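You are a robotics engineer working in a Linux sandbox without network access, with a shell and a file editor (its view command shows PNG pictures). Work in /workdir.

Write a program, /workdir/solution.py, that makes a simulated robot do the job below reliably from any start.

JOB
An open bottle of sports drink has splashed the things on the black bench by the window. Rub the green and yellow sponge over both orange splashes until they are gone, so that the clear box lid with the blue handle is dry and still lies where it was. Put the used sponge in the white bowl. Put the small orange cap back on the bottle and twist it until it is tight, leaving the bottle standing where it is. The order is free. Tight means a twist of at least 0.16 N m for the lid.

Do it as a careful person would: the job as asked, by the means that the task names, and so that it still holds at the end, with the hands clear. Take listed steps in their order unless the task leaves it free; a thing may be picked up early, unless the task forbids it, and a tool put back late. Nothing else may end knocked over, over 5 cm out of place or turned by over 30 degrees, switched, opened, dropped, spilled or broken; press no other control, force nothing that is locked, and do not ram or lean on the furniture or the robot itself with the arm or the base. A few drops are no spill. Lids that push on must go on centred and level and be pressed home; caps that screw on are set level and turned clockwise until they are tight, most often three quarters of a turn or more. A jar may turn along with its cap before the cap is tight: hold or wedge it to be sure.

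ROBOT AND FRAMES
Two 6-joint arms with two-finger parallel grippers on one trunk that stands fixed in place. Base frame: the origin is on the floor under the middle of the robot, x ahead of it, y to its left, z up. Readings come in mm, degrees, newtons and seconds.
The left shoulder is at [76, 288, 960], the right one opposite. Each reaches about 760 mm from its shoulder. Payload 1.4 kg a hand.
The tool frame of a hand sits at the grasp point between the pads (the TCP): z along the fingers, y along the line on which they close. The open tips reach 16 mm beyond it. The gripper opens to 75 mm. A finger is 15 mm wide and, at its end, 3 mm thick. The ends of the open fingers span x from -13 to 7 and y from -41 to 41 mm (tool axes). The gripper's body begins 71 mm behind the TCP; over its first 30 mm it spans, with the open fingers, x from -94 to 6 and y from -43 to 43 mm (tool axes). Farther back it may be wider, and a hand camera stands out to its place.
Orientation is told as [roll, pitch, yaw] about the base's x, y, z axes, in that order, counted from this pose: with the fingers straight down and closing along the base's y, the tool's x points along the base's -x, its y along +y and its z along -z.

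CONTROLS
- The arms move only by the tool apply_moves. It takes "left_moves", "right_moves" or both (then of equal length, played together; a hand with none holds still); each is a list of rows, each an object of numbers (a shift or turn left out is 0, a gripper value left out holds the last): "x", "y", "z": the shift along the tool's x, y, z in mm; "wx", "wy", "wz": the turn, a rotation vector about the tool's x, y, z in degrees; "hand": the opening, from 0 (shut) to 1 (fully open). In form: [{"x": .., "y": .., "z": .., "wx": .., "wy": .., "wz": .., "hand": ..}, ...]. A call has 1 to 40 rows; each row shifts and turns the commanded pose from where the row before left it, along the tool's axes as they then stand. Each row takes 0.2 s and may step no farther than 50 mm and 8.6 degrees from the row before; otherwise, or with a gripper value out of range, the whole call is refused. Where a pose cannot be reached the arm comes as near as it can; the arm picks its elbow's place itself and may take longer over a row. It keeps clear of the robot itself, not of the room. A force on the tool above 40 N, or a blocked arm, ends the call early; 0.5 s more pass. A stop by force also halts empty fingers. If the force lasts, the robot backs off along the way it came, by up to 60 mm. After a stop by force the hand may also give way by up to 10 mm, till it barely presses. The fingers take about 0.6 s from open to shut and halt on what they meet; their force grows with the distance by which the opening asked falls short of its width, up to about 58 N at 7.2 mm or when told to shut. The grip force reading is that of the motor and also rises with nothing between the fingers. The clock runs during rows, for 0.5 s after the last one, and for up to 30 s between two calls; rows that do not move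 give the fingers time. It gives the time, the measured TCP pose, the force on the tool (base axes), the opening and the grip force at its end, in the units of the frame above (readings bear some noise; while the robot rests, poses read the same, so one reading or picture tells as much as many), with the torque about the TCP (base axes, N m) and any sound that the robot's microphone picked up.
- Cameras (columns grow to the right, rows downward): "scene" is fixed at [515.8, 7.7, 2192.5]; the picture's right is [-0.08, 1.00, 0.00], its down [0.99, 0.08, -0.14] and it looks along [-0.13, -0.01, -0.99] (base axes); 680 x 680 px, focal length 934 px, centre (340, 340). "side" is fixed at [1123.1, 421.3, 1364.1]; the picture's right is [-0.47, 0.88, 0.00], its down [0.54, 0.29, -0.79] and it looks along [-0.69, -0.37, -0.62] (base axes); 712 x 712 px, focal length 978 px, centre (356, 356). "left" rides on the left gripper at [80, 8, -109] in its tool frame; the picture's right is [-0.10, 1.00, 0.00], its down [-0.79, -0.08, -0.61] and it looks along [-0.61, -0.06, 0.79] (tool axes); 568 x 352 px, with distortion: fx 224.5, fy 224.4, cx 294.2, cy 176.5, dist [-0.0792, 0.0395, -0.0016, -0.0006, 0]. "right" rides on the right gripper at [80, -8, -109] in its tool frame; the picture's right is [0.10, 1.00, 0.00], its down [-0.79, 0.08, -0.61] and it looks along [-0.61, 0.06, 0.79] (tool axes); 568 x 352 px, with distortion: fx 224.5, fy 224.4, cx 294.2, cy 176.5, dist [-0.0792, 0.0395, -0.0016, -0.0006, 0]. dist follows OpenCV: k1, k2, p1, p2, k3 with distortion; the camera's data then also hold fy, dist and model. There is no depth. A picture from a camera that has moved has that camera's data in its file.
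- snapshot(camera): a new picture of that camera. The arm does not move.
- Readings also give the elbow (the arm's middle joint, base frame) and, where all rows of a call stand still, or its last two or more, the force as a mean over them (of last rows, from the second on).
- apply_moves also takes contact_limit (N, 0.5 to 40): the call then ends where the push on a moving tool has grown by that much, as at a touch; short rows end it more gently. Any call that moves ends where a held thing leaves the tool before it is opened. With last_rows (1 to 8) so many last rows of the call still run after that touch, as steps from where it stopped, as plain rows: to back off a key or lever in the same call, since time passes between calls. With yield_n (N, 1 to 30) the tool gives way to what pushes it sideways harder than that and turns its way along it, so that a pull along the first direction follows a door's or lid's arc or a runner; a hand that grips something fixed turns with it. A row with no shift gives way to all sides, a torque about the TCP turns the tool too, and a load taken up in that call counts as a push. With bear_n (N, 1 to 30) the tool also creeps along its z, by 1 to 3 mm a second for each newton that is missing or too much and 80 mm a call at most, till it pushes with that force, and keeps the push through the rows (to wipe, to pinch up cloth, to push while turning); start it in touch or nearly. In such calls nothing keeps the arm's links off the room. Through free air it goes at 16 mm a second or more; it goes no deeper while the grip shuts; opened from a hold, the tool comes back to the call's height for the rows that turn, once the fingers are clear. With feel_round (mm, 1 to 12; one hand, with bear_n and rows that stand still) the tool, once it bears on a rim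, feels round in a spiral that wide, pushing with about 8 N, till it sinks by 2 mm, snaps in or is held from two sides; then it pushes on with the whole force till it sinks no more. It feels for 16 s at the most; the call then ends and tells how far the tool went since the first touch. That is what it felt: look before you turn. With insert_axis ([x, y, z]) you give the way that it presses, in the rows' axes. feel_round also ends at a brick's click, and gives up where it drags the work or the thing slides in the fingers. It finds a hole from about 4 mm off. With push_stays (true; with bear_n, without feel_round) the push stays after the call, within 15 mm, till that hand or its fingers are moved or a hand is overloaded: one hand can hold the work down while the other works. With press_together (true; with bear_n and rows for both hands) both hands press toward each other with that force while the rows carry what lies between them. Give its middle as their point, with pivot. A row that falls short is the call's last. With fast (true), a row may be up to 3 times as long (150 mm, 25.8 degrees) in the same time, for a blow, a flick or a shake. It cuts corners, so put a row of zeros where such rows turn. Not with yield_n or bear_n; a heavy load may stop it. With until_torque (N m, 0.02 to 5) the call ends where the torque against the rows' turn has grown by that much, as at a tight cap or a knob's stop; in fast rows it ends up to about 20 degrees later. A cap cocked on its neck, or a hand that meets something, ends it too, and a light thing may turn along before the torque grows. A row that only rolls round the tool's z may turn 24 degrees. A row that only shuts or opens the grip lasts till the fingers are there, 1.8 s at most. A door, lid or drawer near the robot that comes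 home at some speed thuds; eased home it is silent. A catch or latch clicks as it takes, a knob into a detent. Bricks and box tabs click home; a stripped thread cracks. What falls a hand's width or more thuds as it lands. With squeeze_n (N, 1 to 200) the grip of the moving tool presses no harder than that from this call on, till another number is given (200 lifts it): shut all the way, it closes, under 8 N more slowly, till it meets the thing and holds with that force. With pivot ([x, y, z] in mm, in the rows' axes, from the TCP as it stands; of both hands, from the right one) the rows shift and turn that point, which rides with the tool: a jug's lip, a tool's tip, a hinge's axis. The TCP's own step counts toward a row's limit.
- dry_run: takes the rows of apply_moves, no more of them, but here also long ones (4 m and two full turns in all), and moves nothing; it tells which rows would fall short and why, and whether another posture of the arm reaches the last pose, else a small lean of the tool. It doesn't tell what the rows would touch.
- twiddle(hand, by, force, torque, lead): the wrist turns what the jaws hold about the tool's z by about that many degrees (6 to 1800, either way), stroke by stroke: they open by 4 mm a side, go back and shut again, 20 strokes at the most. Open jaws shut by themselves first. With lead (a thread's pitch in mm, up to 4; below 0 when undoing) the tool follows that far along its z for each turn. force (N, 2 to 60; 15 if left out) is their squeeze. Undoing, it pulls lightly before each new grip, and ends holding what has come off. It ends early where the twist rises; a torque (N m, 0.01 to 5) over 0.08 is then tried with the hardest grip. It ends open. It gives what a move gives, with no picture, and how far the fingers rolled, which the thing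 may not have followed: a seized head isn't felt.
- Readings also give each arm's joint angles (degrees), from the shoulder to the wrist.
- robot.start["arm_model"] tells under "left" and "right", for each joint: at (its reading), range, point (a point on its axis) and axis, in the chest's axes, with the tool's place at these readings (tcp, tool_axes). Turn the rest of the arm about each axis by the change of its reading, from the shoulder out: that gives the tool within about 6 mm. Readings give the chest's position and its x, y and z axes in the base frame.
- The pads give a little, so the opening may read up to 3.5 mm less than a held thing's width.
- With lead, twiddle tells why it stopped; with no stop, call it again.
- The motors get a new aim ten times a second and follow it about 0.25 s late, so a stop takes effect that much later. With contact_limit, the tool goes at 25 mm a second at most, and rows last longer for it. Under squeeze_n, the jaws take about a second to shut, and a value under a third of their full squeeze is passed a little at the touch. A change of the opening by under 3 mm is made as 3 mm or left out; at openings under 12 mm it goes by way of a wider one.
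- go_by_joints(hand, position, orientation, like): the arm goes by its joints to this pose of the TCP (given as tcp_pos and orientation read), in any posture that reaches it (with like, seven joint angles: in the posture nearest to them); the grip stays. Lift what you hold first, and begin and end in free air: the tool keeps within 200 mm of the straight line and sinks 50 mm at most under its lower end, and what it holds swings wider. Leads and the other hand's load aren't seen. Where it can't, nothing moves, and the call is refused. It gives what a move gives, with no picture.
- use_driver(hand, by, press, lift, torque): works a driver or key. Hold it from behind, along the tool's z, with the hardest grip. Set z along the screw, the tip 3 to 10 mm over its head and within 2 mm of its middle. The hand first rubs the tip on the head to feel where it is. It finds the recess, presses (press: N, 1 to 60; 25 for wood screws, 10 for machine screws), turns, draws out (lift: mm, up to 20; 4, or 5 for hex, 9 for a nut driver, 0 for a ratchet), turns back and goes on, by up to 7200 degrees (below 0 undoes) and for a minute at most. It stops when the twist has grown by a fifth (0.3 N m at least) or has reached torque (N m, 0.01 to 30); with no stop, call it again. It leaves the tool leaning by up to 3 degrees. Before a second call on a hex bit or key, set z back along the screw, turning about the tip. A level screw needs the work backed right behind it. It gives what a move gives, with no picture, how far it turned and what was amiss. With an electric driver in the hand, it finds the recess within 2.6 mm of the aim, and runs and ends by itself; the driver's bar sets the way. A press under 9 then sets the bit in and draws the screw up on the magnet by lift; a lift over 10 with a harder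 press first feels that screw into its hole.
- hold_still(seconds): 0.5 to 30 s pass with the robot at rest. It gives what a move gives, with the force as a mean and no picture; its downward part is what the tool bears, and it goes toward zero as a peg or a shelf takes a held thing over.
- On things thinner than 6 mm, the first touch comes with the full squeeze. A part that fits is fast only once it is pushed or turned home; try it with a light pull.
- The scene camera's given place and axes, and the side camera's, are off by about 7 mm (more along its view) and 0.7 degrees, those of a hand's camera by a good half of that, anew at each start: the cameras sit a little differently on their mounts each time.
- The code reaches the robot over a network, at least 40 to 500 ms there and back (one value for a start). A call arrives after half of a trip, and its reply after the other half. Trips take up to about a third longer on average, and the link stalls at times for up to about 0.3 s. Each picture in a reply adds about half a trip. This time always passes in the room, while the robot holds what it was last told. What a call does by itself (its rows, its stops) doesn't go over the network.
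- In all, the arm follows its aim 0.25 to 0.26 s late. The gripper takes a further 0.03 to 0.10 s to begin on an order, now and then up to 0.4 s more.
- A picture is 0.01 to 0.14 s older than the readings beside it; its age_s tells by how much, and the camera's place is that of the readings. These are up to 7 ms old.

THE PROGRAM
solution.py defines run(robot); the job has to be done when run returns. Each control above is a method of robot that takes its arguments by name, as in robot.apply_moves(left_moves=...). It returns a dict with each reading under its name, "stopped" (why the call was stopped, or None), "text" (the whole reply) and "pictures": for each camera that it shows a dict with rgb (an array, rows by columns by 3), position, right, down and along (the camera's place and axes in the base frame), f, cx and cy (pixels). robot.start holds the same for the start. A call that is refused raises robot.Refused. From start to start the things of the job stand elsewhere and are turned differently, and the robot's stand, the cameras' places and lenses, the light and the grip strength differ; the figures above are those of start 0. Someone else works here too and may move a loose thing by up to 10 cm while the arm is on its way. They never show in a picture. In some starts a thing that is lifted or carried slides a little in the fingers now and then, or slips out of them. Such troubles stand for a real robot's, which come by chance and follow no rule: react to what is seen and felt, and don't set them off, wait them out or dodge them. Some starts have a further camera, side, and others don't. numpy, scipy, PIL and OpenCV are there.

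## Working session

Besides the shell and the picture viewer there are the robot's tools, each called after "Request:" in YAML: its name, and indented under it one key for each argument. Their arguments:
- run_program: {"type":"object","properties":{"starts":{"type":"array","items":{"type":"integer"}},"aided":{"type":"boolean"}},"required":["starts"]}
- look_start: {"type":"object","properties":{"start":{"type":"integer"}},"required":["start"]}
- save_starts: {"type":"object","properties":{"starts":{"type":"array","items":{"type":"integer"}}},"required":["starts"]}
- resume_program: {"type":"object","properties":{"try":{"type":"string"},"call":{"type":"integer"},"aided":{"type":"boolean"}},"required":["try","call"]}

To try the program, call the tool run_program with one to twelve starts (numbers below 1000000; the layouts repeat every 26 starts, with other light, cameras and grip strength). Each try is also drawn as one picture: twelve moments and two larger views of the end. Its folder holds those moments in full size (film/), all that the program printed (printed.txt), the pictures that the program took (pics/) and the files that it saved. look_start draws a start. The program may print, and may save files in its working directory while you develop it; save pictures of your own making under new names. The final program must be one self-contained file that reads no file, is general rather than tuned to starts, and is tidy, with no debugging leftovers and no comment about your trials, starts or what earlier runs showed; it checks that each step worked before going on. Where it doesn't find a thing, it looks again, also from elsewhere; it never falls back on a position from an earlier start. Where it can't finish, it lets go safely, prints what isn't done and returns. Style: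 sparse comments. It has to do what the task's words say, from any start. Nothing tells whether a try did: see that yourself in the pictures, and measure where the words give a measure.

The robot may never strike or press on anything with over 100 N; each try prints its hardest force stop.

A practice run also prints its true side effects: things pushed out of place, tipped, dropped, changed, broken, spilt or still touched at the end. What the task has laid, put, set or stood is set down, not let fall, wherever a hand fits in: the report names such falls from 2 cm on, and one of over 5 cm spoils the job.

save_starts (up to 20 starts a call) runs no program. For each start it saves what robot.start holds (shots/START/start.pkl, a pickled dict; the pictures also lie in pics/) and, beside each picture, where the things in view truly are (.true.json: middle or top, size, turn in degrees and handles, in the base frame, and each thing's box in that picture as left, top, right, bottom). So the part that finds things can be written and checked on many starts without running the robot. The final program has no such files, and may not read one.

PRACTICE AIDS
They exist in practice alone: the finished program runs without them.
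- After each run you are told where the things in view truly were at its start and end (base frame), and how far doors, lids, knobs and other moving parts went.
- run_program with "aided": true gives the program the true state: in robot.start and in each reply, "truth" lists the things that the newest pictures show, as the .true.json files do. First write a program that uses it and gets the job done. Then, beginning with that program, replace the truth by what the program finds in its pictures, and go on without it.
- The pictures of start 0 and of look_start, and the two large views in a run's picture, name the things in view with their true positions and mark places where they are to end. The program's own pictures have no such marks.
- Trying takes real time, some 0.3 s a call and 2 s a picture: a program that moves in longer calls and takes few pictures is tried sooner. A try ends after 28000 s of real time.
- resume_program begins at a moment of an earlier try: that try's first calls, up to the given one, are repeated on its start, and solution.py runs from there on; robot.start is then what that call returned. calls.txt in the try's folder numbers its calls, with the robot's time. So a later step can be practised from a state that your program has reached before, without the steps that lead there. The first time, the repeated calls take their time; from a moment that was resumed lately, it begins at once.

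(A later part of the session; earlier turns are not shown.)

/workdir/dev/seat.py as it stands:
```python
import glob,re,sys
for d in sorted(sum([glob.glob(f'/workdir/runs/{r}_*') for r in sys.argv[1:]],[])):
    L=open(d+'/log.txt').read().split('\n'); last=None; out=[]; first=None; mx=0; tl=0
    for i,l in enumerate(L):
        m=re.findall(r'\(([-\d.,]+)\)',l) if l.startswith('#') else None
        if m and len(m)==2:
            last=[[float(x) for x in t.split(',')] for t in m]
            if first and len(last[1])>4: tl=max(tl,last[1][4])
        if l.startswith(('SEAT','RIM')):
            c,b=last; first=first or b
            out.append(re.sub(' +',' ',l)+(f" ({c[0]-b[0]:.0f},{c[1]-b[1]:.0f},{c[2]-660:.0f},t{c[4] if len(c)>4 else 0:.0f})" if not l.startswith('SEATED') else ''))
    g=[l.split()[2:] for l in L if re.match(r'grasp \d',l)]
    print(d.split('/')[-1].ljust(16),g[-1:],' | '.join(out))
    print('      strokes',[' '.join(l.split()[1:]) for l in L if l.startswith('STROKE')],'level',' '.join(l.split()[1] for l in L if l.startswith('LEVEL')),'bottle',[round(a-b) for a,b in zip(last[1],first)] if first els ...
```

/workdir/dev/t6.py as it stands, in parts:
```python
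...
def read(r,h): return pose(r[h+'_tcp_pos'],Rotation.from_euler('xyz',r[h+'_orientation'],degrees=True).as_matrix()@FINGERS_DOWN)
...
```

Request:
run_program:
  starts: [1329,2126,2163,2083,306,4163,4180,4191,4221,4244,4267,4284]
  aided: true

```text
start 1329: the program ran to its end; ended at 505 s after 287 calls; force stops 0; side effects: none; picture: runs/049_start1329/film.png
truly, at the start (base frame, mm): sponge middle [448.0, 71.0, 456.0]; plastic bowl middle [451.0, -83.0, 463.0], turned 1.0 degrees; orange sports drink bottle middle [503.0, -317.0, 546.0], turned -159.0 degrees; bench box right latch middle [347.0, 650.0, 559.0], turned to 148.0 degrees (shut 0.0, open 150.0); lid middle [580.0, -200.0, 447.0], turned 90.0 degrees; storage box middle [520.0, 650.0, 520.0], turned 180.0 degrees
truly, at the end (base frame, mm): sponge middle [450.0, -82.0, 463.0]; plastic bowl middle [450.0, -82.0, 463.0], turned 1.0 degrees; orange sports drink bottle middle [498.0, -315.0, 546.0], turned -167.0 degrees; lid middle [498.0, -315.0, 650.0], turned -149.0 degrees; bench box right latch middle [347.0, 650.0, 559.0], turned to 148.0 degrees (shut 0.0, open 150.0); bench box carry handle middle [533.0, 330.0, 458.0], turned to -0.0 degrees (shut 0.0, open 92.0); box lid middle [520.0, 330.0, 447.0], turned 90.0 degrees
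truly, parts that move: bench box right latch turns from 0 (shut) to 150 (open) degrees: 148 at the start, 148 to 148 on the way, 148 at the end; bench box carry handle turns from 0 (shut) to 92 (open) degrees: -0 at the start, -0 to -0 on the way, -0 at the end; bench box left latch turns from 0 (shut) to 150 (open) degrees: 148 at the start, 148 to 148 on the way, 148 at the end
The lid is dry.
The sponge is in the bowl.
The cap is on, turned by 282 degrees and twisted with 0.30 N m.

start 2126: the program ran to its end; ended at 484 s after 269 calls; force stops 0; side effects: none; picture: runs/049_start2126/film.png
truly, at the start (base frame, mm): sponge middle [488.0, 95.0, 456.0]; plastic bowl middle [519.0, -69.0, 463.0], turned -177.0 degrees; orange sports drink bottle middle [493.0, -288.0, 546.0], turned -12.0 degrees; bench box right latch middle [346.0, 650.0, 559.0], turned to 148.0 degrees (shut 0.0, open 150.0); storage box middle [520.0, 650.0, 520.0], turned -180.0 degrees
truly, at the end (base frame, mm): sponge middle [525.0, -75.0, 465.0]; plastic bowl middle [522.0, -71.0, 463.0], turned -177.0 degrees; orange sports drink bottle middle [489.0, -287.0, 546.0], turned -16.0 degrees; lid middle [489.0, -287.0, 650.0], turned -124.0 degrees; bench box right latch middle [346.0, 650.0, 559.0], turned to 148.0 degrees (shut 0.0, open 150.0); bench box carry handle middle [533.0, 330.0, 458.0], turned to -0.0 degrees (shut 0.0, open 92.0); box lid middle [520.0, 330.0, 447.0], turned 90.0 degrees
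truly, parts that move: bench box right latch turns from 0 (shut) to 150 (open) degrees: 148 at the start, 148 to 148 on the way, 148 at the end; bench box carry handle turns from 0 (shut) to 92 (open) degrees: -0 at the start, -0 to -0 on the way, -0 at the end; bench box left latch turns from 0 (shut) to 150 (open) degrees: 148 at the start, 148 to 148 on the way, 148 at the end
The lid is dry.
The sponge is in the bowl.
The cap is on, turned by 271 degrees and twisted with 0.26 N m.

start 2163: the program ran to its end; ended at 395 s after 270 calls; force stops 0; side effects: none; picture: runs/049_start2163/film.png
truly, at the start (base frame, mm): sponge middle [491.0, 133.0, 456.0]; plastic bowl middle [489.0, -27.0, 463.0], turned -87.0 degrees; orange sports drink bottle middle [407.0, -173.0, 546.0], turned -3.0 degrees; lid middle [530.0, -150.0, 447.0], turned 90.0 degrees
truly, at the end (base frame, mm): sponge middle [489.0, -26.0, 463.0]; plastic bowl middle [489.0, -27.0, 463.0], turned -87.0 degrees; orange sports drink bottle middle [404.0, -173.0, 546.0], turned -5.0 degrees; lid middle [404.0, -173.0, 650.0], turned -100.0 degrees; bench box carry handle middle [483.0, 380.0, 458.0], turned to -0.0 degrees (shut 0.0, open 92.0); box lid middle [470.0, 380.0, 447.0], turned 90.0 degrees
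truly, parts that move: bench box carry handle turns from 0 (shut) to 92 (open) degrees: -0 at the start, -0 to -0 on the way, -0 at the end; bench box left latch turns from 0 (shut) to 150 (open) degrees: 148 at the start, 148 to 148 on the way, 148 at the end
The lid is dry.
The sponge is in the bowl.
The cap is on, turned by 271 degrees and twisted with 0.28 N m.

start 2083: the program ran to its end; ended at 484 s after 296 calls; force stops 0; side effects: none; picture: runs/049_start2083/film.png
truly, at the start (base frame, mm): sponge middle [448.0, 71.0, 456.0]; plastic bowl middle [451.0, -83.0, 463.0], turned 1.0 degrees; orange sports drink bottle middle [503.0, -317.0, 546.0], turned -159.0 degrees; lid middle [580.0, -200.0, 447.0], turned 90.0 degrees
truly, at the end (base frame, mm): sponge middle [456.0, -89.0, 464.0]; plastic bowl middle [455.0, -87.0, 463.0], turned 1.0 degrees; orange sports drink bottle middle [502.0, -313.0, 546.0], turned -176.0 degrees; lid middle [502.0, -313.0, 650.0], turned -179.0 degrees; bench box carry handle middle [533.0, 330.0, 458.0], turned to -0.0 degrees (shut 0.0, open 92.0); box lid middle [520.0, 330.0, 447.0], turned 90.0 degrees
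truly, parts that move: bench box carry handle turns from 0 (shut) to 92 (open) degrees: -0 at the start, -0 to -0 on the way, -0 at the end; bench box right latch turns from 0 (shut) to 150 (open) degrees: 148 at the start, 148 to 148 on the way, 148 at the end; bench box left latch turns from 0 (shut) to 150 (open) degrees: 148 at the start, 148 to 148 on the way, 148 at the end
The lid is dry.
The sponge is in the bowl.
The cap is on, turned by 291 degrees and twisted with 0.28 N m.

start 306: the program ran to its end; ended at 494 s after 273 calls; force stops 0; side effects: none; picture: runs/049_start306/film.png
truly, at the start (base frame, mm): sponge middle [488.0, 95.0, 456.0]; plastic bowl middle [519.0, -69.0, 463.0], turned -177.0 degrees; orange sports drink bottle middle [493.0, -288.0, 546.0], turned -12.0 degrees
truly, at the end (base frame, mm): sponge middle [519.0, -70.0, 463.0]; plastic bowl middle [519.0, -69.0, 463.0], turned -177.0 degrees; orange sports drink bottle middle [490.0, -288.0, 546.0], turned -26.0 degrees; lid middle [490.0, -288.0, 650.0], turned -127.0 degrees; bench box carry handle middle [533.0, 330.0, 458.0], turned to -0.0 degrees (shut 0.0, open 92.0); box lid middle [520.0, 330.0, 447.0], turned 90.0 degrees
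truly, parts that move: bench box carry handle turns from 0 (shut) to 92 (open) degrees: -0 at the start, -0 to -0 on the way, -0 at the end; bench box left latch turns from 0 (shut) to 150 (open) degrees: 148 at the start, 148 to 148 on the way, 148 at the end; bench box right latch turns from 0 (shut) to 150 (open) degrees: 148 at the start, 148 to 148 on the way, 148 at the end
The lid is dry.
The sponge is in the bowl.
The cap is on, turned by 286 degrees and twisted with 0.23 N m.

start 4163: the program ran to its end; ended at 461 s after 311 calls; force stops 1, the hardest at 40 N; side effects: none; picture: runs/049_start4163/film.png
truly, at the start (base frame, mm): sponge middle [448.0, 71.0, 456.0]; plastic bowl middle [451.0, -83.0, 463.0], turned 1.0 degrees; orange sports drink bottle middle [503.0, -317.0, 546.0], turned -159.0 degrees; lid middle [580.0, -200.0, 447.0], turned 90.0 degrees
truly, at the end (base frame, mm): sponge middle [453.0, -79.0, 464.0]; plastic bowl middle [451.0, -83.0, 463.0], turned 1.0 degrees; orange sports drink bottle middle [500.0, -314.0, 546.0], turned -165.0 degrees; lid middle [500.0, -314.0, 650.0], turned -166.0 degrees; bench box right latch middle [346.0, 650.0, 559.0], turned to 148.0 degrees (shut 0.0, open 150.0); bench box carry handle middle [533.0, 330.0, 458.0], turned to -0.0 degrees (shut 0.0, open 92.0); box lid middle [520.0, 330.0, 447.0], turned 90.0 degrees
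truly, parts that move: bench box carry handle turns from 0 (shut) to 92 (open) degrees: -0 at the start, -0 to -0 on the way, -0 at the end; bench box right latch turns from 0 (shut) to 150 (open) degrees: 148 at the start, 148 to 148 on the way, 148 at the end; bench box left latch turns from 0 (shut) to 150 (open) degrees: 148 at the start, 148 to 148 on the way, 148 at the end
The lid is dry.
The sponge is in the bowl.
Interrupted: stopped in row 3 (right hand): the force on the tool passed its limit at 40 N (the readings are from after the stop); the commanded pose is now the measured one.
The cap is on, turned by 277 degrees and twisted with 0.22 N m.

start 4180: the program ran to its end; ended at 496 s after 262 calls; force stops 0; side effects: none; picture: runs/049_start4180/film.png
truly, at the start (base frame, mm): sponge middle [488.0, 95.0, 456.0]; plastic bowl middle [519.0, -69.0, 463.0], turned -177.0 degrees; orange sports drink bottle middle [493.0, -288.0, 546.0], turned -12.0 degrees; bench box right latch middle [347.0, 650.0, 559.0], turned to 148.0 degrees (shut 0.0, open 150.0); storage box middle [520.0, 650.0, 520.0], turned 180.0 degrees; bench box carry handle middle [533.0, 330.0, 458.0], turned to -0.0 degrees (shut 0.0, open 92.0); box lid middle [520.0, 330.0, 447.0], turned 90.0 degrees; bench box left latch middle [693.0, 650.0, 559.0], turned to 148.0 degrees (shut 0.0, open 150.0)
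truly, at the end (base frame, mm): sponge middle [520.0, -66.0, 463.0]; plastic bowl middle [519.0, -69.0, 463.0], turned -177.0 degrees; orange sports drink bottle middle [490.0, -287.0, 546.0], turned -16.0 degrees; lid middle [490.0, -287.0, 650.0], turned -115.0 degrees; bench box carry handle middle [533.0, 330.0, 458.0], turned to -0.0 degrees (shut 0.0, open 92.0); box lid middle [520.0, 330.0, 447.0], turned 90.0 degrees
truly, parts that move: bench box right latch turns from 0 (shut) to 150 (open) degrees: 148 at the start, 148 to 148 on the way, 148 at the end; bench box carry handle turns from 0 (shut) to 92 (open) degrees: -0 at the start, -0 to -0 on the way, -0 at the end; bench box left latch turns from 0 (shut) to 150 (open) degrees: 148 at the start, 148 to 148 on the way, 148 at the end
The lid is dry.
The sponge is in the bowl.
The cap is on, turned by 269 degrees and twisted with 0.23 N m.

start 4191: the program ran to its end; ended at 448 s after 295 calls; force stops 0; side effects: none; picture: runs/049_start4191/film.png
truly, at the start (base frame, mm): sponge middle [491.0, 133.0, 456.0]; plastic bowl middle [489.0, -27.0, 463.0], turned -87.0 degrees; orange sports drink bottle middle [407.0, -173.0, 546.0], turned -3.0 degrees; lid middle [530.0, -150.0, 447.0], turned 90.0 degrees; bench box carry handle middle [483.0, 380.0, 458.0], turned to -0.0 degrees (shut 0.0, open 92.0); box lid middle [470.0, 380.0, 447.0], turned 90.0 degrees
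truly, at the end (base frame, mm): sponge middle [494.0, -28.0, 464.0]; plastic bowl middle [492.0, -29.0, 463.0], turned -86.0 degrees; orange sports drink bottle middle [405.0, -172.0, 546.0], turned -8.0 degrees; lid middle [405.0, -172.0, 650.0], turned -164.0 degrees; bench box carry handle middle [483.0, 380.0, 458.0], turned to -0.0 degrees (shut 0.0, open 92.0); box lid middle [470.0, 380.0, 447.0], turned 90.0 degrees
truly, parts that move: bench box carry handle turns from 0 (shut) to 92 (open) degrees: -0 at the start, -0 to -0 on the way, -0 at the end; bench box left latch turns from 0 (shut) to 150 (open) degrees: 148 at the start, 148 to 148 on the way, 148 at the end
The lid is dry.
The sponge is in the bowl.
The cap is on, turned by 277 degrees and twisted with 0.26 N m.

start 4221: the program ran to its end; ended at 404 s after 235 calls; force stops 0; side effects: none; picture: runs/049_start4221/film.png
truly, at the start (base frame, mm): sponge middle [439.0, 28.0, 456.0]; plastic bowl middle [452.0, -124.0, 463.0], turned 172.0 degrees; orange sports drink bottle middle [406.0, -277.0, 546.0], turned -30.0 degrees; lid middle [480.0, -250.0, 447.0], turned 90.0 degrees
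truly, at the end (base frame, mm): sponge middle [454.0, -125.0, 463.0]; plastic bowl middle [453.0, -125.0, 463.0], turned 172.0 degrees; orange sports drink bottle middle [403.0, -278.0, 546.0], turned -35.0 degrees; lid middle [403.0, -278.0, 650.0], turned -66.0 degrees; bench box carry handle middle [433.0, 280.0, 458.0], turned to -0.0 degrees (shut 0.0, open 92.0); box lid middle [420.0, 280.0, 447.0], turned 90.0 degrees; storage box middle [420.0, 600.0, 520.0], turned 180.0 degrees
truly, parts that move: bench box carry handle turns from 0 (shut) to 92 (open) degrees: -0 at the start, -0 to -0 on the way, -0 at the end; bench box left latch turns from 0 (shut) to 150 (open) degrees: 148 at the start, 148 to 148 on the way, 148 at the end; bench box right latch turns from 0 (shut) to 150 (open) degrees: 148 at the start, 148 to 148 on the way, 148 at the end
The lid is dry.
The sponge is in the bowl.
The cap is on, turned by 277 degrees and twisted with 0.25 N m.

start 4244: the program ran to its end; ended at 469 s after 266 calls; force stops 0; side effects: none; picture: runs/049_start4244/film.png
truly, at the start (base frame, mm): sponge middle [553.0, 101.0, 456.0]; plastic bowl middle [513.0, -65.0, 463.0], turned -170.0 degrees; orange sports drink bottle middle [375.0, -280.0, 546.0], turned 39.0 degrees; bench box right latch middle [297.0, 650.0, 559.0], turned to 148.0 degrees (shut 0.0, open 150.0); storage box middle [470.0, 650.0, 520.0], turned -180.0 degrees; bench box carry handle middle [483.0, 330.0, 458.0], turned to -0.0 degrees (shut 0.0, open 92.0); box lid middle [470.0, 330.0, 447.0], turned 90.0 degrees; lid middle [530.0, -200.0, 447.0], turned 90.0 degrees
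truly, at the end (base frame, mm): sponge middle [521.0, -74.0, 464.0]; plastic bowl middle [519.0, -71.0, 463.0], turned -171.0 degrees; orange sports drink bottle middle [371.0, -278.0, 546.0], turned 26.0 degrees; lid middle [371.0, -278.0, 650.0], turned -147.0 degrees; bench box carry handle middle [483.0, 330.0, 458.0], turned to -0.0 degrees (shut 0.0, open 92.0); box lid middle [470.0, 330.0, 447.0], turned 90.0 degrees
truly, parts that move: bench box right latch turns from 0 (shut) to 150 (open) degrees: 148 at the start, 148 to 148 on the way, 148 at the end; bench box carry handle turns from 0 (shut) to 92 (open) degrees: -0 at the start, -0 to -0 on the way, -0 at the end; bench box left latch turns from 0 (shut) to 150 (open) degrees: 148 at the start, 148 to 148 on the way, 148 at the end
The lid is dry.
The sponge is in the bowl.
The cap is on, turned by 284 degrees and twisted with 0.28 N m.

start 4267: the program ran to its end; ended at 748 s after 400 calls; force stops 1, the hardest at 40 N; side effects: none; picture: runs/049_start4267/film.png
truly, at the start (base frame, mm): sponge middle [448.0, 71.0, 456.0]; plastic bowl middle [451.0, -83.0, 463.0], turned 1.0 degrees; orange sports drink bottle middle [503.0, -317.0, 546.0], turned -159.0 degrees; lid middle [580.0, -200.0, 447.0], turned 90.0 degrees
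truly, at the end (base frame, mm): sponge middle [450.0, -83.0, 463.0]; plastic bowl middle [450.0, -82.0, 463.0], turned 1.0 degrees; orange sports drink bottle middle [503.0, -317.0, 546.0], turned -163.0 degrees; lid middle [503.0, -317.0, 650.0], turned 180.0 degrees; bench box carry handle middle [533.0, 330.0, 458.0], turned to -0.0 degrees (shut 0.0, open 92.0); box lid middle [520.0, 330.0, 447.0], turned 90.0 degrees
truly, parts that move: bench box carry handle turns from 0 (shut) to 92 (open) degrees: -0 at the start, -0 to -0 on the way, -0 at the end; bench box right latch turns from 0 (shut) to 150 (open) degrees: 148 at the start, 148 to 148 on the way, 148 at the end; bench box left latch turns from 0 (shut) to 150 (open) degrees: 148 at the start, 148 to 148 on the way, 148 at the end
The lid is dry.
The sponge is in the bowl.
Interrupted: stopped in row 3 (right hand): the force on the tool passed its limit at 40 N (the readings are from after the stop); the commanded pose is now the measured one.
Interrupted: the cap does not go over the neck.
The cap is on, turned by 270 degrees and twisted with 0.28 N m.

start 4284: the program ran to its end; ended at 413 s after 275 calls; force stops 0; side effects: none; picture: runs/049_start4284/film.png
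truly, at the start (base frame, mm): sponge middle [488.0, 95.0, 456.0]; plastic bowl middle [519.0, -69.0, 463.0], turned -177.0 degrees; orange sports drink bottle middle [493.0, -288.0, 546.0], turned -12.0 degrees; lid middle [580.0, -200.0, 447.0], turned 90.0 degrees
truly, at the end (base frame, mm): sponge middle [520.0, -68.0, 463.0]; plastic bowl middle [519.0, -69.0, 463.0], turned -177.0 degrees; orange sports drink bottle middle [489.0, -287.0, 546.0], turned -17.0 degrees; lid middle [489.0, -287.0, 650.0], turned -118.0 degrees; bench box right latch middle [346.0, 650.0, 559.0], turned to 148.0 degrees (shut 0.0, open 150.0); bench box carry handle middle [533.0, 330.0, 458.0], turned to -0.0 degrees (shut 0.0, open 92.0); box lid middle [520.0, 330.0, 447.0], turned 90.0 degrees
truly, parts that move: bench box carry handle turns from 0 (shut) to 92 (open) degrees: -0 at the start, -0 to -0 on the way, -0 at the end; bench box right latch turns from 0 (shut) to 150 (open) degrees: 148 at the start, 148 to 148 on the way, 148 at the end; bench box left latch turns from 0 (shut) to 150 (open) degrees: 148 at the start, 148 to 148 on the way, 148 at the end
The lid is dry.
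The sponge is in the bowl.
The cap is on, turned by 272 degrees and twisted with 0.24 N m.
```

```bash
cd /workdir; for r in 4163 4267; do grep -m1 -B14 -A2 "^TROUBLE" runs/049_start$r/log.txt | grep -v "pred\|cand" | cut -c1-200; echo; done; python dev/seat.py 049 | cut -c1-420; python dev/t39.py 049 | cut -c1-200
```

```text
#122  r 6  t195 [571.7 -207 488.5] [-0.1 -30.6 12.1] F [-3.2 0.5 4.6] M [-0.03 0 -0.04] op 55.0 0.0  (580,-200,447,90,0) (503,-317,546,-159,0) 
   descend [-3.  -0.3 -0.9]
#123  r 6  t196 [567.8 -206.2 476.9] [0 -30.2 12.1] F [-2.5 -0.9 4.7] M [-0.02 0.02 0.01] op 55.0 0.1  (580,-200,447,90,0) (503,-317,546,-159,0) 
   descend [ 0.8  1.1 -1.5]
#124  r 9  t199 [569 -207.4 449.8] [0 -30.1 12] F [-8.5 -1.1 9.1] M [0.02 -0.07 -0.03] op 55.0 0.0  (580,-200,447,90,0) (503,-317,546,-159,0) 
   descend [ 0.5 -0.3  0.6]
#125  r 3  t200 [562.2 -208.7 443.2] [0 -28.6 12.1] F [-7.6 -0.5 9.4] M [-0.04 -0.13 0.03] op 55.0 0.1  (580,-200,447,90,0) (503,-317,546,-159,0) 
   feel [-6.4 -1.7 -7.9]
#126  r 3  t201 [566.3 -207.8 443.6] [0.3 -28.5 12.1] F [7.1 1.1 -3.3] M [0.03 0.03 -0.05] op 55.0 0.0 STOP stopped in row 3 (right hand): the force on the tool passed its limit at 40 N (the readings 
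#127 go_by_joints r 0 {'hand': 'right', 'position': [566.3, -207.8, 443.6], 'orientation': [0.3, -28.5, 12.1], 'like': [10.1, 113.1, 0.0, 36.4, 2.0, 88.7, -1.8]} t202 [566.4 -207.5 442.7] [0.3 -28.8 1
TROUBLE Trouble('stopped in row 3 (right hand): the force on the tool passed its limit at 40 N (the readings are from after the stop); the commanded pose is now the measured one')
#128 hold_still r 0 {'seconds': 0.5} t203 [566.5 -207.5 442.8] [0.3 -28.8 12.1] F [0.3 -0.1 -0.7] M [0 0 0] op 55.0 0.0  (580,-200,447,90,0) (503,-317,546,-159,0) ['stops so far: 1, the hardest at 40 
#129 go_by_joints r 0 {'hand': 'right', 'position': [566.5, -207.5, 442.8], 'orientation': [0.3, -28.8, 12.1], 'like': [10.1, 113.2, 0.0, 36.6, 1.4, 88.7, -1.8]} t204 [566.6 -207.3 442.5] [0.3 -28.7 1

#124  r 6  t246 [571 -205.9 483.2] [-0.2 -35.1 12.7] F [-3.2 -1.2 4] M [-0.03 0.01 -0.01] op 54.6 0.1  (580,-200,447,90,0) (503,-317,546,-159,0) 
   descend [-0.7 -0.3 -0.1]
#125  r 6  t248 [570.4 -204.6 472.7] [-0.2 -35 12.5] F [-7.3 -1.4 8.4] M [0 -0.06 0.05] op 54.6 0.1  (580,-200,447,90,0) (503,-317,546,-159,0) 
   descend [-0.2  1.2  0.2]
#126  r 9  t251 [571.3 -206.1 448.6] [-0.3 -35.3 12.6] F [-3.7 -1.3 4.7] M [0 -0.04 0.02] op 54.6 0.1  (580,-200,447,90,0) (503,-317,546,-159,0) 
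   descend [-2.  -0.5 -0.5]
#127  r 3  t252 [560.9 -206.6 442.5] [-0.1 -33.4 12.6] F [-4.4 -2 6.1] M [0.03 -0.04 0.04] op 54.6 0.0  (580,-200,447,90,0) (503,-317,546,-159,0) 
   feel [-8.7 -0.7 -4.9]
#128  r 3  t254 [565.2 -207.1 442.9] [0 -33.8 12.5] F [1.8 -0.2 -1.1] M [0.02 -0.01 0.01] op 54.6 0.1 STOP stopped in row 3 (right hand): the force on the tool passed its limit at 40 N (the readings a
#129 go_by_joints r 0 {'hand': 'right', 'position': [565.2, -207.1, 442.9], 'orientation': [0.0, -33.8, 12.5], 'like': [10.2, 109.7, 0.0, 48.1, -11.5, 88.7, -1.9]} t255 [565.4 -206.9 442.8] [0 -33.8 1
TROUBLE Trouble('stopped in row 3 (right hand): the force on the tool passed its limit at 40 N (the readings are from after the stop); the commanded pose is now the measured one')
#130 hold_still r 0 {'seconds': 0.5} t256 [565.4 -206.9 442.8] [0 -33.8 12.5] F [-0.4 0.5 0.2] M [-0.01 -0.03 -0.02] op 54.6 0.1  (580,-200,447,90,0) (503,-317,546,-159,0) ['stops so far: 1, the harde
#131 go_by_joints r 0 {'hand': 'right', 'position': [565.4, -206.9, 442.8], 'orientation': [0.0, -33.8, 12.5], 'like': [10.2, 109.8, 0.0, 47.9, -11.4, 88.7, -1.9]} t257 [565.4 -206.9 442.8] [0 -33.8 1

049_start1329    [['50', '15']] RIM [ 5.5 -1. -0.3] (6,-1,-1,t1) | SEAT 0 [-0.7 0.7 0.2] (-4,0,-1,t0) | RIM [ 8.3 -0.6 0.1] (8,-1,-1,t0) | SEAT 1 [-6.3 0.7 -5.8] (-1,0,-7,t1) | SEATED [-0.1 -0.2 -6.5]
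      strokes ['161 0.0', '269 0.0', '282 0.3'] level 1.0 0.94 1.0 1.0 1.0 bottle [-5, 2, 0, -8, 0] maxtilt 1.0 []
049_start2083    [['70', '15']] RIM [ 5.9 -1.2 0. ] (7,-1,0,t1) | SEAT 0 [-0.1 -0.5 -0.4] (-2,0,0,t1) | RIM [ 8.5 -1.3 -0.1] (9,-2,0,t1) | SEAT 1 [-5.7 -0.4 -6.6] (0,0,-7,t0) | SEATED [ 0.1 -0.7 -6.5]
      strokes ['164 0.0', '279 0.0', '291 0.28'] level 1.0 0.94 1.0 1.0 1.0 bottle [-1, 4, 0, -17, 0] maxtilt 1.0 []
049_start2126    [['30', '15']] RIM [ 4.5 1. -1.9] (5,1,0,t1) | SEAT 0 [-5. -1.2 -6.4] (-1,0,-7,t0) | SEATED [-0.3 -0.5 -6.5]
      strokes ['160 0.0', '257 0.0', '271 0.26'] level 0.96 0.85 0.98 0.96 1.0 bottle [-4, 1, 0, -4, 0] maxtilt 1.0 []
049_start2163    [['30', '20']] RIM [ 4.2 0.3 -2.6] (5,0,-1,t2) | SEAT 0 [-2.2 0.2 -6. ] (-1,0,-7,t0) | SEATED [-0.2 -0.1 -6.5]
      strokes ['166 0.0', '258 0.0', '271 0.28'] level 0.96 0.92 1.0 0.94 1.0 bottle [-3, 0, -1, -2, 0] maxtilt 1.0 []
049_start306     [['30', '15']] RIM [ 6. 1.1 -1.8] (6,0,-1,t1) | SEAT 0 [-4.3 -1.8 -6.2] (0,1,-7,t0) | SEATED [-0.1 -0.5 -6.5]
      strokes ['161 0.0', '267 0.0', '286 0.23'] level 0.98 0.92 1.0 0.98 1.0 bottle [-3, 0, 0, -13, 0] maxtilt 2.0 []
049_start4163    [['70', '15']] RIM [ 6.9 -0.6 -1.5] (7,-2,-1,t1) | SEAT 0 [-1.5 0.1 0.5] (-1,1,0,t1) | RIM [ 7.4 -0.3 0.1] (7,1,0,t1) | SEAT 1 [-4.6 -0.9 -6.1] (0,-1,-7,t0) | SEATED [-0. -0.3 -6.5]
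      strokes ['166 0.0', '264 0.0', '277 0.22'] level 1.0 0.9 1.0 1.0 1.0 bottle [-3, 3, -1, -6, 0] maxtilt 1.0 ["TROUBLE Trouble('stopped in row 3 (right hand): the force on the tool passed its limit at 40 N (the readings are from after the stop); the commanded pose is now the measured one')"]
049_start4180    [['30', '15']] RIM [ 3.9 0.1 -3.4] (4,-2,-1,t1) | SEAT 0 [-3.3 -0.2 -5.8] (0,1,-7,t0) | SEATED [-0.1 -0. -6.5]
      strokes ['167 0.0', '256 0.0', '269 0.24'] level 1.0 0.94 1.0 1.0 1.0 bottle [-3, 1, -1, -3, 0] maxtilt 1.0 []
049_start4191    [['60', '20']] RIM [ 6. -0.5 -1.3] (6,1,-1,t1) | SEAT 0 [-3.1 -1.9 -6. ] (0,0,-7,t0) | SEATED [-0.3 -0.1 -6.5]
      strokes ['161 0.0', '265 0.0', '277 0.26'] level 1.0 0.77 1.0 0.9 1.0 bottle [-2, 1, -1, -5, 0] maxtilt 1.0 []
049_start4221    [['-30', '0']] RIM [ 5.9 -1.7 -5.8] (6,-4,0,t1) | SEAT 0 [-2.9 0.3 -6.5] (0,0,-7,t1) | SEATED [-0.4 0.3 -6.5]
      strokes ['166 0.0', '264 0.0', '277 0.25'] level 0.92 0.81 1.0 0.94 1.0 bottle [-3, -1, 0, -5, 0] maxtilt 2.0 []
049_start4244    [['0', '15']] RIM [ 6.5 0.3 -0.4] (7,1,-1,t0) | SEAT 0 [-5.6 0.2 -5.7] (-2,0,-7,t1) | SEATED [-0.3 0. -6.5]
      strokes ['160 0.0', '272 0.0', '284 0.28'] level 0.96 0.88 1.0 0.96 1.0 bottle [-4, 2, 0, -12, 0] maxtilt 2.0 []
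049_start4267    [['30', '15']] RIM [ 6.7 -0.2 -0.6] (7,0,-1,t0) | SEAT 0 [-2.4 -0.1 0. ] (-3,0,0,t0) | RIM [ 7.2 -0.8 -0.1] (7,-1,-1,t0) | SEAT 1 [-0.7 -0.8 -0. ] (8,1,-1,t0) | RIM [8. 0. 0.1] (9,2,0,t1) | SEAT 2 [-1.4 0.4 0.1] (-3,-2,-1,t1) | RIM [ 7.9 -0.4 0.1] (8,-1,0,t1) | SEAT 3 [-1.5 -1.6 -0. ] (6,1,0,t1) | RIM [ 7.7 -0.9 -1. ] (8,0,-1,t0) | SEAT 0 [-1.1 0. -6.5] (0,0,-7,t0) | SEATED [ 0.3 -0.6 -6.5]
      strokes ['160 0.0', '257 0.0', '270 0.28'] level 1.0 0.88 1.0 0.98 1.0 bottle [0, 0, 0, -4, 0] maxtilt 1.0 ["TROUBLE Trouble('stopped in row 3 (right hand): the force on the tool passed its limit at 40 N (the readings are from after the stop); the commanded pose is now the measured one')", "TROUBLE Trouble('the cap does not go over the neck')"]
049_start4284    [['30', '15']] RIM [ 4.7 -1. -2.1] (5,0,-1,t0) | SEAT 0 [-3.7 -0.4 -6.1] (0,0,-7,t0) | SEATED [ 0. -0.3 -6.5]
      strokes ['161 0.0', '259 0.0', '272 0.24'] level 0.96 0.92 0.98 0.94 1.0 bottle [-4, 1, 0, -5, 0] maxtilt 1.0 []
049_start1329    r437 rel  8 bottle  4 drift [1. 1.] pivot - hand [-1.8 -0.2] F [-2.5 -0.1 28.8] 0.12 0.13 [0.44, 0.42]
049_start2083    r442 rel  8 bottle  5 drift [-0.  1.] pivot - hand [-2.6  0.1] F [-1.7 -0.8 28.2] 0.14 0.16 [0.41, 0.47]
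049_start2126    r430 rel 13 bottle -0 drift [-1.  0.] pivot - hand [-1.4  0.4] F [-0.5 -0.8 29.6] 0.03 0.09 [0.36, 0.34]
049_start2163    r367 rel 12 bottle -0 drift [0. 0.] pivot - hand [-0.1 -1.8] F [-0.2 -0.3 31. ] 0.08 0.09 [0.36, 0.37]
049_start306     r430 rel 11 bottle  8 drift [0. 0.] pivot [0. 0.] hand [-2.7 -0.2] F [-0.7 -0.6 29.7] 0.02 0.09 [0.29, 0.27, 0.36]
049_start4163    r439 rel  7 bottle  5 drift [1. 1.] pivot - hand [-0.1  0.4] F [-1.6 -0.2 28.6] 0.14 0.16 [0.32, 0.45]
049_start4180    r430 rel 12 bottle -0 drift [0. 0.] pivot - hand [-1.3 -1.1] F [-0.7 -0.1 29.7] -0.07 0.08 [0.3, 0.33]
049_start4191    r368 rel  9 bottle  3 drift [0. 1.] pivot - hand [-1.  -0.5] F [-1.6  0.1 30.4] 0.08 0.12 [0.36, 0.4]
049_start4221    r344 rel 10 bottle  2 drift [0. 0.] pivot - hand [-2.4  0.1] F [ 0.8 -0.9 28.5] 0.0 0.05 [0.25, 0.34]
049_start4244    r313 rel  6 bottle  6 drift [-1.  0.] pivot [ 1. 10.] hand [-1.4 -0.7] F [-0.8 -0.2 31. ] 0.11 0.15 [0.43, 0.42]
049_start4267    r443 rel 11 bottle  1 drift [0. 0.] pivot - hand [-0.9  0.6] F [-0.8 -0.1 27.8] 0.16 0.16 [0.39, 0.5]
049_start4284    r429 rel 13 bottle -0 drift [0. 0.] pivot - hand [-0.7  0.1] F [-0.2 -0.8 29.2] 0.04 0.08 [0.29, 0.35]
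```

```bash
cd /workdir; cat > dev/t43.py <<'E'
import glob,re,sys,numpy as np
for d in sorted(sum([glob.glob(f'/workdir/runs/{r}_*') for r in sys.argv[1:]],[])):
    L=open(d+'/log.txt').read().split('\n'); out=[]; on=False; cur=[]
    for i,l in enumerate(L):
        if l.startswith('grasp'): on=True; cur=[' '.join(l.split()[1:5])[:24]]
        if on and l.startswith('   feel'):
            v=re.findall(r'\[([-\d. e]+)\]',L[i-1]); cur.append(re.sub(' +',' ',l[8:])+'F%.0f'%np.linalg.norm([float(x) for x in v[2].split()]))
        if on and (l.startswith('  grip') or l.startswith('TROUBLE')): on=False; print(d.split('/')[-1].ljust(16),*cur,'STOP' if l.startswith('T') else '')
E
python dev/t43.py 049 048
```

```text
048_start1329    left [46. 30. 0. [-0.7 1.3 -3.4]F5 [-1.2 1. -3.6]F9 
048_start1329    42.3 10 40 [-6.6 -0.3 -5.6]F7 [-4.7 -1.3 -6. ]F17 
048_start1329    54.0 50 15 [-3.1 -1.4 -3. ]F4 [-3.3 -0.3 -3. ]F8 
048_start2083    left [46. 35. 0. [-2.7 1.1 -3. ]F5 [-2.1 1.1 -2.8]F6 
048_start2083    44.8 10 35 [-7.5 -1.6 -7.1]F4 [-6.1 -1.3 -8.1]F11 [-5. -0.7 -8.8]F15 [-5.4 -0.4 -8.8]F17 
048_start2083    53.8 60 15 [-2.2 -0.7 -3.5]F4 [-1.9 -0.4 -4. ]F9 
048_start2126    left [347. 45. -12. [-2.4 0.6 -3.4]F11 [ 2.2 -0.9 -3.5]F6 
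048_start2126    35.029603274313246 10 30 [-10. -3.8 -5.8]F10 [-7. -1.4 -6.6]F13 [-7.1 -1.1 -6.6]F14 
048_start2126    54.4 30 15 [-7.1 -1.4 -1.1]F4 [-6.8 -2.3 -2.7]F7 [-6.9 -2. -3. ]F10 
048_start2141    left [ 7. 45. [-3.8 0.7 -1.2]F9 [-1.8 1. -1.3]F10 
048_start2141    left [348. 45. 0. [-2.2 1.1 -2.4]F5 [ 1.4 -2.6 -2.5]F6 
048_start2141    left [350. 45. 0. [ 0.5 -1.9 -2.3]F5 [ 1.3 -1.2 -2.8]F7 
048_start2141    28.688087778742474 -40 0 [-1.8 -1.7 -5.3]F6 [-1.5 -1.3 -9. ]F7 [-1. -1.3 -9.4]F8 
048_start2163    left [297. 30. 0. [-5.2 3.4 -4.8]F9 [-5.1 2.3 -5. ]F14 
048_start2163    33.24138485864644 70 40 [-3.5 -0.8 -3.1]F6 [-3. -0.2 -3.3]F12 
048_start2163    45.72171290912939 30 20 [-4.4 -1.8 -3.7]F3 [-4. -0.3 -3.7]F4 
048_start2218    left [36. 25. 0. [-2.9 2.4 -3. ]F2 [-3.3 1.4 -3.3]F10 
048_start2218    50.01275930454622 90 20 [-3.2 -1.8 -3.9]F10 [-2.8 -0.7 -3.6]F10 
048_start2300    left [270. 40. -12. [-3.3 2.2 -4. ]F2 [-4.7 0.4 -4.1]F11 
048_start2300    54.6 -20 15 [-1.8 0.7 -5.7]F4 [-1.7 -0.4 -6.1]F9 
048_start304     left [287. 45. -12. [-2. 1.3 -4.1]F8 [-2.2 1. -4.2]F12 
048_start304     32.32077678284857 -40 20 [-4.1 -0.2 -5.1]F3 [-4.8 0. -7.1]F9 [-4.2 -0.9 -7.3]F11 
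048_start306     left [346. 45. -12. [-2.9 1.7 -3.1]F7 [-2.2 1.2 -3.2]F13 
048_start306     34.09506081687223 10 30 [-8.3 -1.3 -4.9]F4 [-4.2 -1.8 -5.8]F8 [-4.5 -0.6 -6. ]F12 
048_start306     54.4 30 15 [-3.7 0.5 -3.5]F4 [-3.5 -0.6 -3.8]F8 
048_start3152    left [ 8. 45. [-6.8 2.5 -3.6]F6 STOP
048_start3152    left [ 6. 45. [-4.9 2. -4.2]F1 [-2.9 1.4 -4.6]F9 
048_start3152    34.9759924425792 50 20 [-2.2 0.9 -5.1]F1 [-2.1 -0.3 -5.8]F7 [-1.5 -0.2 -5.7]F5 
048_start3378    left [352. 20. 0. [-3.9 1.4 -2.1]F2 [-3.4 2. -2.4]F11 
048_start3378    54.6 -20 15 [-4.5 -1.5 -3.9]F1 [-4.8 -0.9 -4.2]F10 
048_start686305  left [ 7. 45. [-3.1 0.3 -2. ]F8 [-1.4 0.6 -2.5]F11 
048_start686305  34.42128978788389 -30 0 [-6. -1.9 -7.3]F5 [-5.9 -0.2 -7.6]F9 
049_start1329    left [46. 30. 0. [-3.6 2.2 -2.9]F2 [-2.7 3.8 -3. ]F11 
049_start1329    42.3 10 40 [-6.7 -1.1 -4.9]F3 [-5.4 -1.8 -5.7]F17 [-4.3 -0.8 -6. ]F19 
049_start1329    54.0 50 15 [-2.6 0.5 -3.5]F6 [-1.9 -0.3 -3.3]F9 
049_start2083    left [46. 35. 0. [-2.5 2.3 -3.1]F8 [-2.9 1. -2.6]F10 
049_start2083    44.8 10 35 [-8.3 0.2 -7. ]F5 [-6.4 -1.2 -7.5]F13 [-6.2 0.3 -8. ]F11 
049_start2083    53.6 70 15 [-2.2 -0. -3.3]F5 [-1.9 0.2 -3.7]F9 
049_start2126    left [347. 45. -12. [-2.3 0.8 -3.8]F4 [-1.2 1.4 -4. ]F15 
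049_start2126    32.70069601044296 10 30 [-10.2 -3. -6. ]F2 [-7.9 -1.6 -7.1]F13 [-7. -2.1 -7.3]F13 
049_start2126    54.4 30 15 [-4.1 -0.6 -3.7]F3 [-4.2 -0.7 -4. ]F7 
049_start2163    left [297. 30. 0. [-5.2 3.4 -4.8]F8 [-5.4 1.8 -4.6]F14 
049_start2163    33.3039653135968 70 40 [-6. -1.3 -3.4]F12 [-5.4 -0.2 -3.1]F14 
049_start2163    44.85113471005504 30 20 [-4.2 0.1 -3.7]F4 [-4. -1.1 -4.2]F10 [-3.9 -0.8 -4.2]F11 
049_start306     left [346. 45. -12. [-3.5 1.4 -3.3]F6 [-2.8 1.2 -3.5]F15 
049_start306     35.42770585563599 10 30 [-9.7 -2.9 -4.6]F5 [-8.9 -1.8 -5.3]F13 [-8.6 -2.4 -5.7]F13 
049_start306     54.4 30 15 [-10. -3.3 -2.3]F2 [-8.6 -3.2 -3.7]F8 [-8.5 -2.3 -3.7]F9 
049_start4163    left [47. 30. 0. [-2.2 1.6 -4.3]F6 [-1.6 3. -4.2]F9 
049_start4163    44.8 10 35 [-6.4 -1.7 -7.9]F12 STOP
049_start4163    44.8 10 35 [-8.8 -1.3 -6.5]F4 [-3.3 -1.3 -7.5]F7 [-2.3 -0.4 -8.1]F10 [-2.3 -0.4 -8.1]F11 
049_start4163    53.6 70 15 [-2. -0.3 -4.2]F5 [-1.9 -0.5 -4.4]F9 
049_start4180    left [347. 45. -12. [-1.8 1.2 -3.3]F6 [-1.5 0.3 -3.6]F9 
049_start4180    36.329488865643675 10 30 [-5.4 -0.5 -5.6]F4 [-2.6 -1.3 -6.2]F11 [-2.7 -0.1 -6.5]F8 
049_start4180    54.4 30 15 [-2.4 0.2 -2.8]F3 [-2.1 -0.8 -3.3]F8 
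049_start4191    left [297. 30. 0. [-7.8 3.4 -5.1]F5 [-4.7 1.8 -5.6]F10 
049_start4191    31.39078629659391 70 40 [-4. -1.5 -4. ]F3 [-1.8 -1.5 -4.5]F11 [-0.4 0.3 -4.7]F10 
049_start4191    48.92843320413088 60 20 [-5.8 -1.5 -3.5]F5 [-6.6 -1.6 -5. ]F8 [-6. -1.6 -5.3]F18 
049_start4221    left [ 7. 45. [ 1.2 -0.1 -3.1]F6 [ 1.1 -0.3 -3.3]F6 
049_start4221    32.17494361688247 -30 0 [-2.2 -1.3 -3.2]F2 [-5.3 -1.4 -6.7]F8 [-4.8 -1.4 -7.2]F3 
049_start4244    left [ 8. 45. [-0.6 1.2 -3.9]F11 [ 1.9 -1.1 -4.2]F7 
049_start4244    38.84637820217022 70 40 [-5.5 -1.4 -3.5]F6 [-5.1 -1.3 -3.7]F12 
049_start4244    55.0 0 15 [-5.4 -2. -2.2]F4 [-4.8 -2.5 -2.2]F8 
049_start4267    left [46. 35. 0. [-3.5 0.6 -3. ]F9 [-2.3 1.7 -2.8]F8 
049_start4267    42.3 10 40 [-8.7 -0.7 -4.9]F8 STOP
049_start4267    44.8 10 35 [-6.4 -1.7 -3. ]F8 [-6.8 -2.5 -6.9]F18 [-4. -1.7 -7. ]F8 
049_start4267    53.8 60 15 [-8.4 -2.1 -3. ]F3 [-8.2 -1.3 -2.9]F11 
049_start4267    45.88350529830678 30 15 [-3.2 0. -2.8]F3 [-3.2 -0.1 -2.9]F9 
049_start4284    left [347. 45. -12. [-5.4 3.4 -2.9]F4 [-4. 1.9 -3.6]F16 [-3.1 0.7 -3.6]F15 
049_start4284    35.61614028674412 10 30 [-8.2 -0.6 -4.7]F4 [-8. -1.1 -5.2]F11 [-5.6 -0.9 -5.3]F7 
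049_start4284    54.4 30 15 [-3.7 -1.4 -3.1]F3 [-3.9 -1. -3.2]F7 
```

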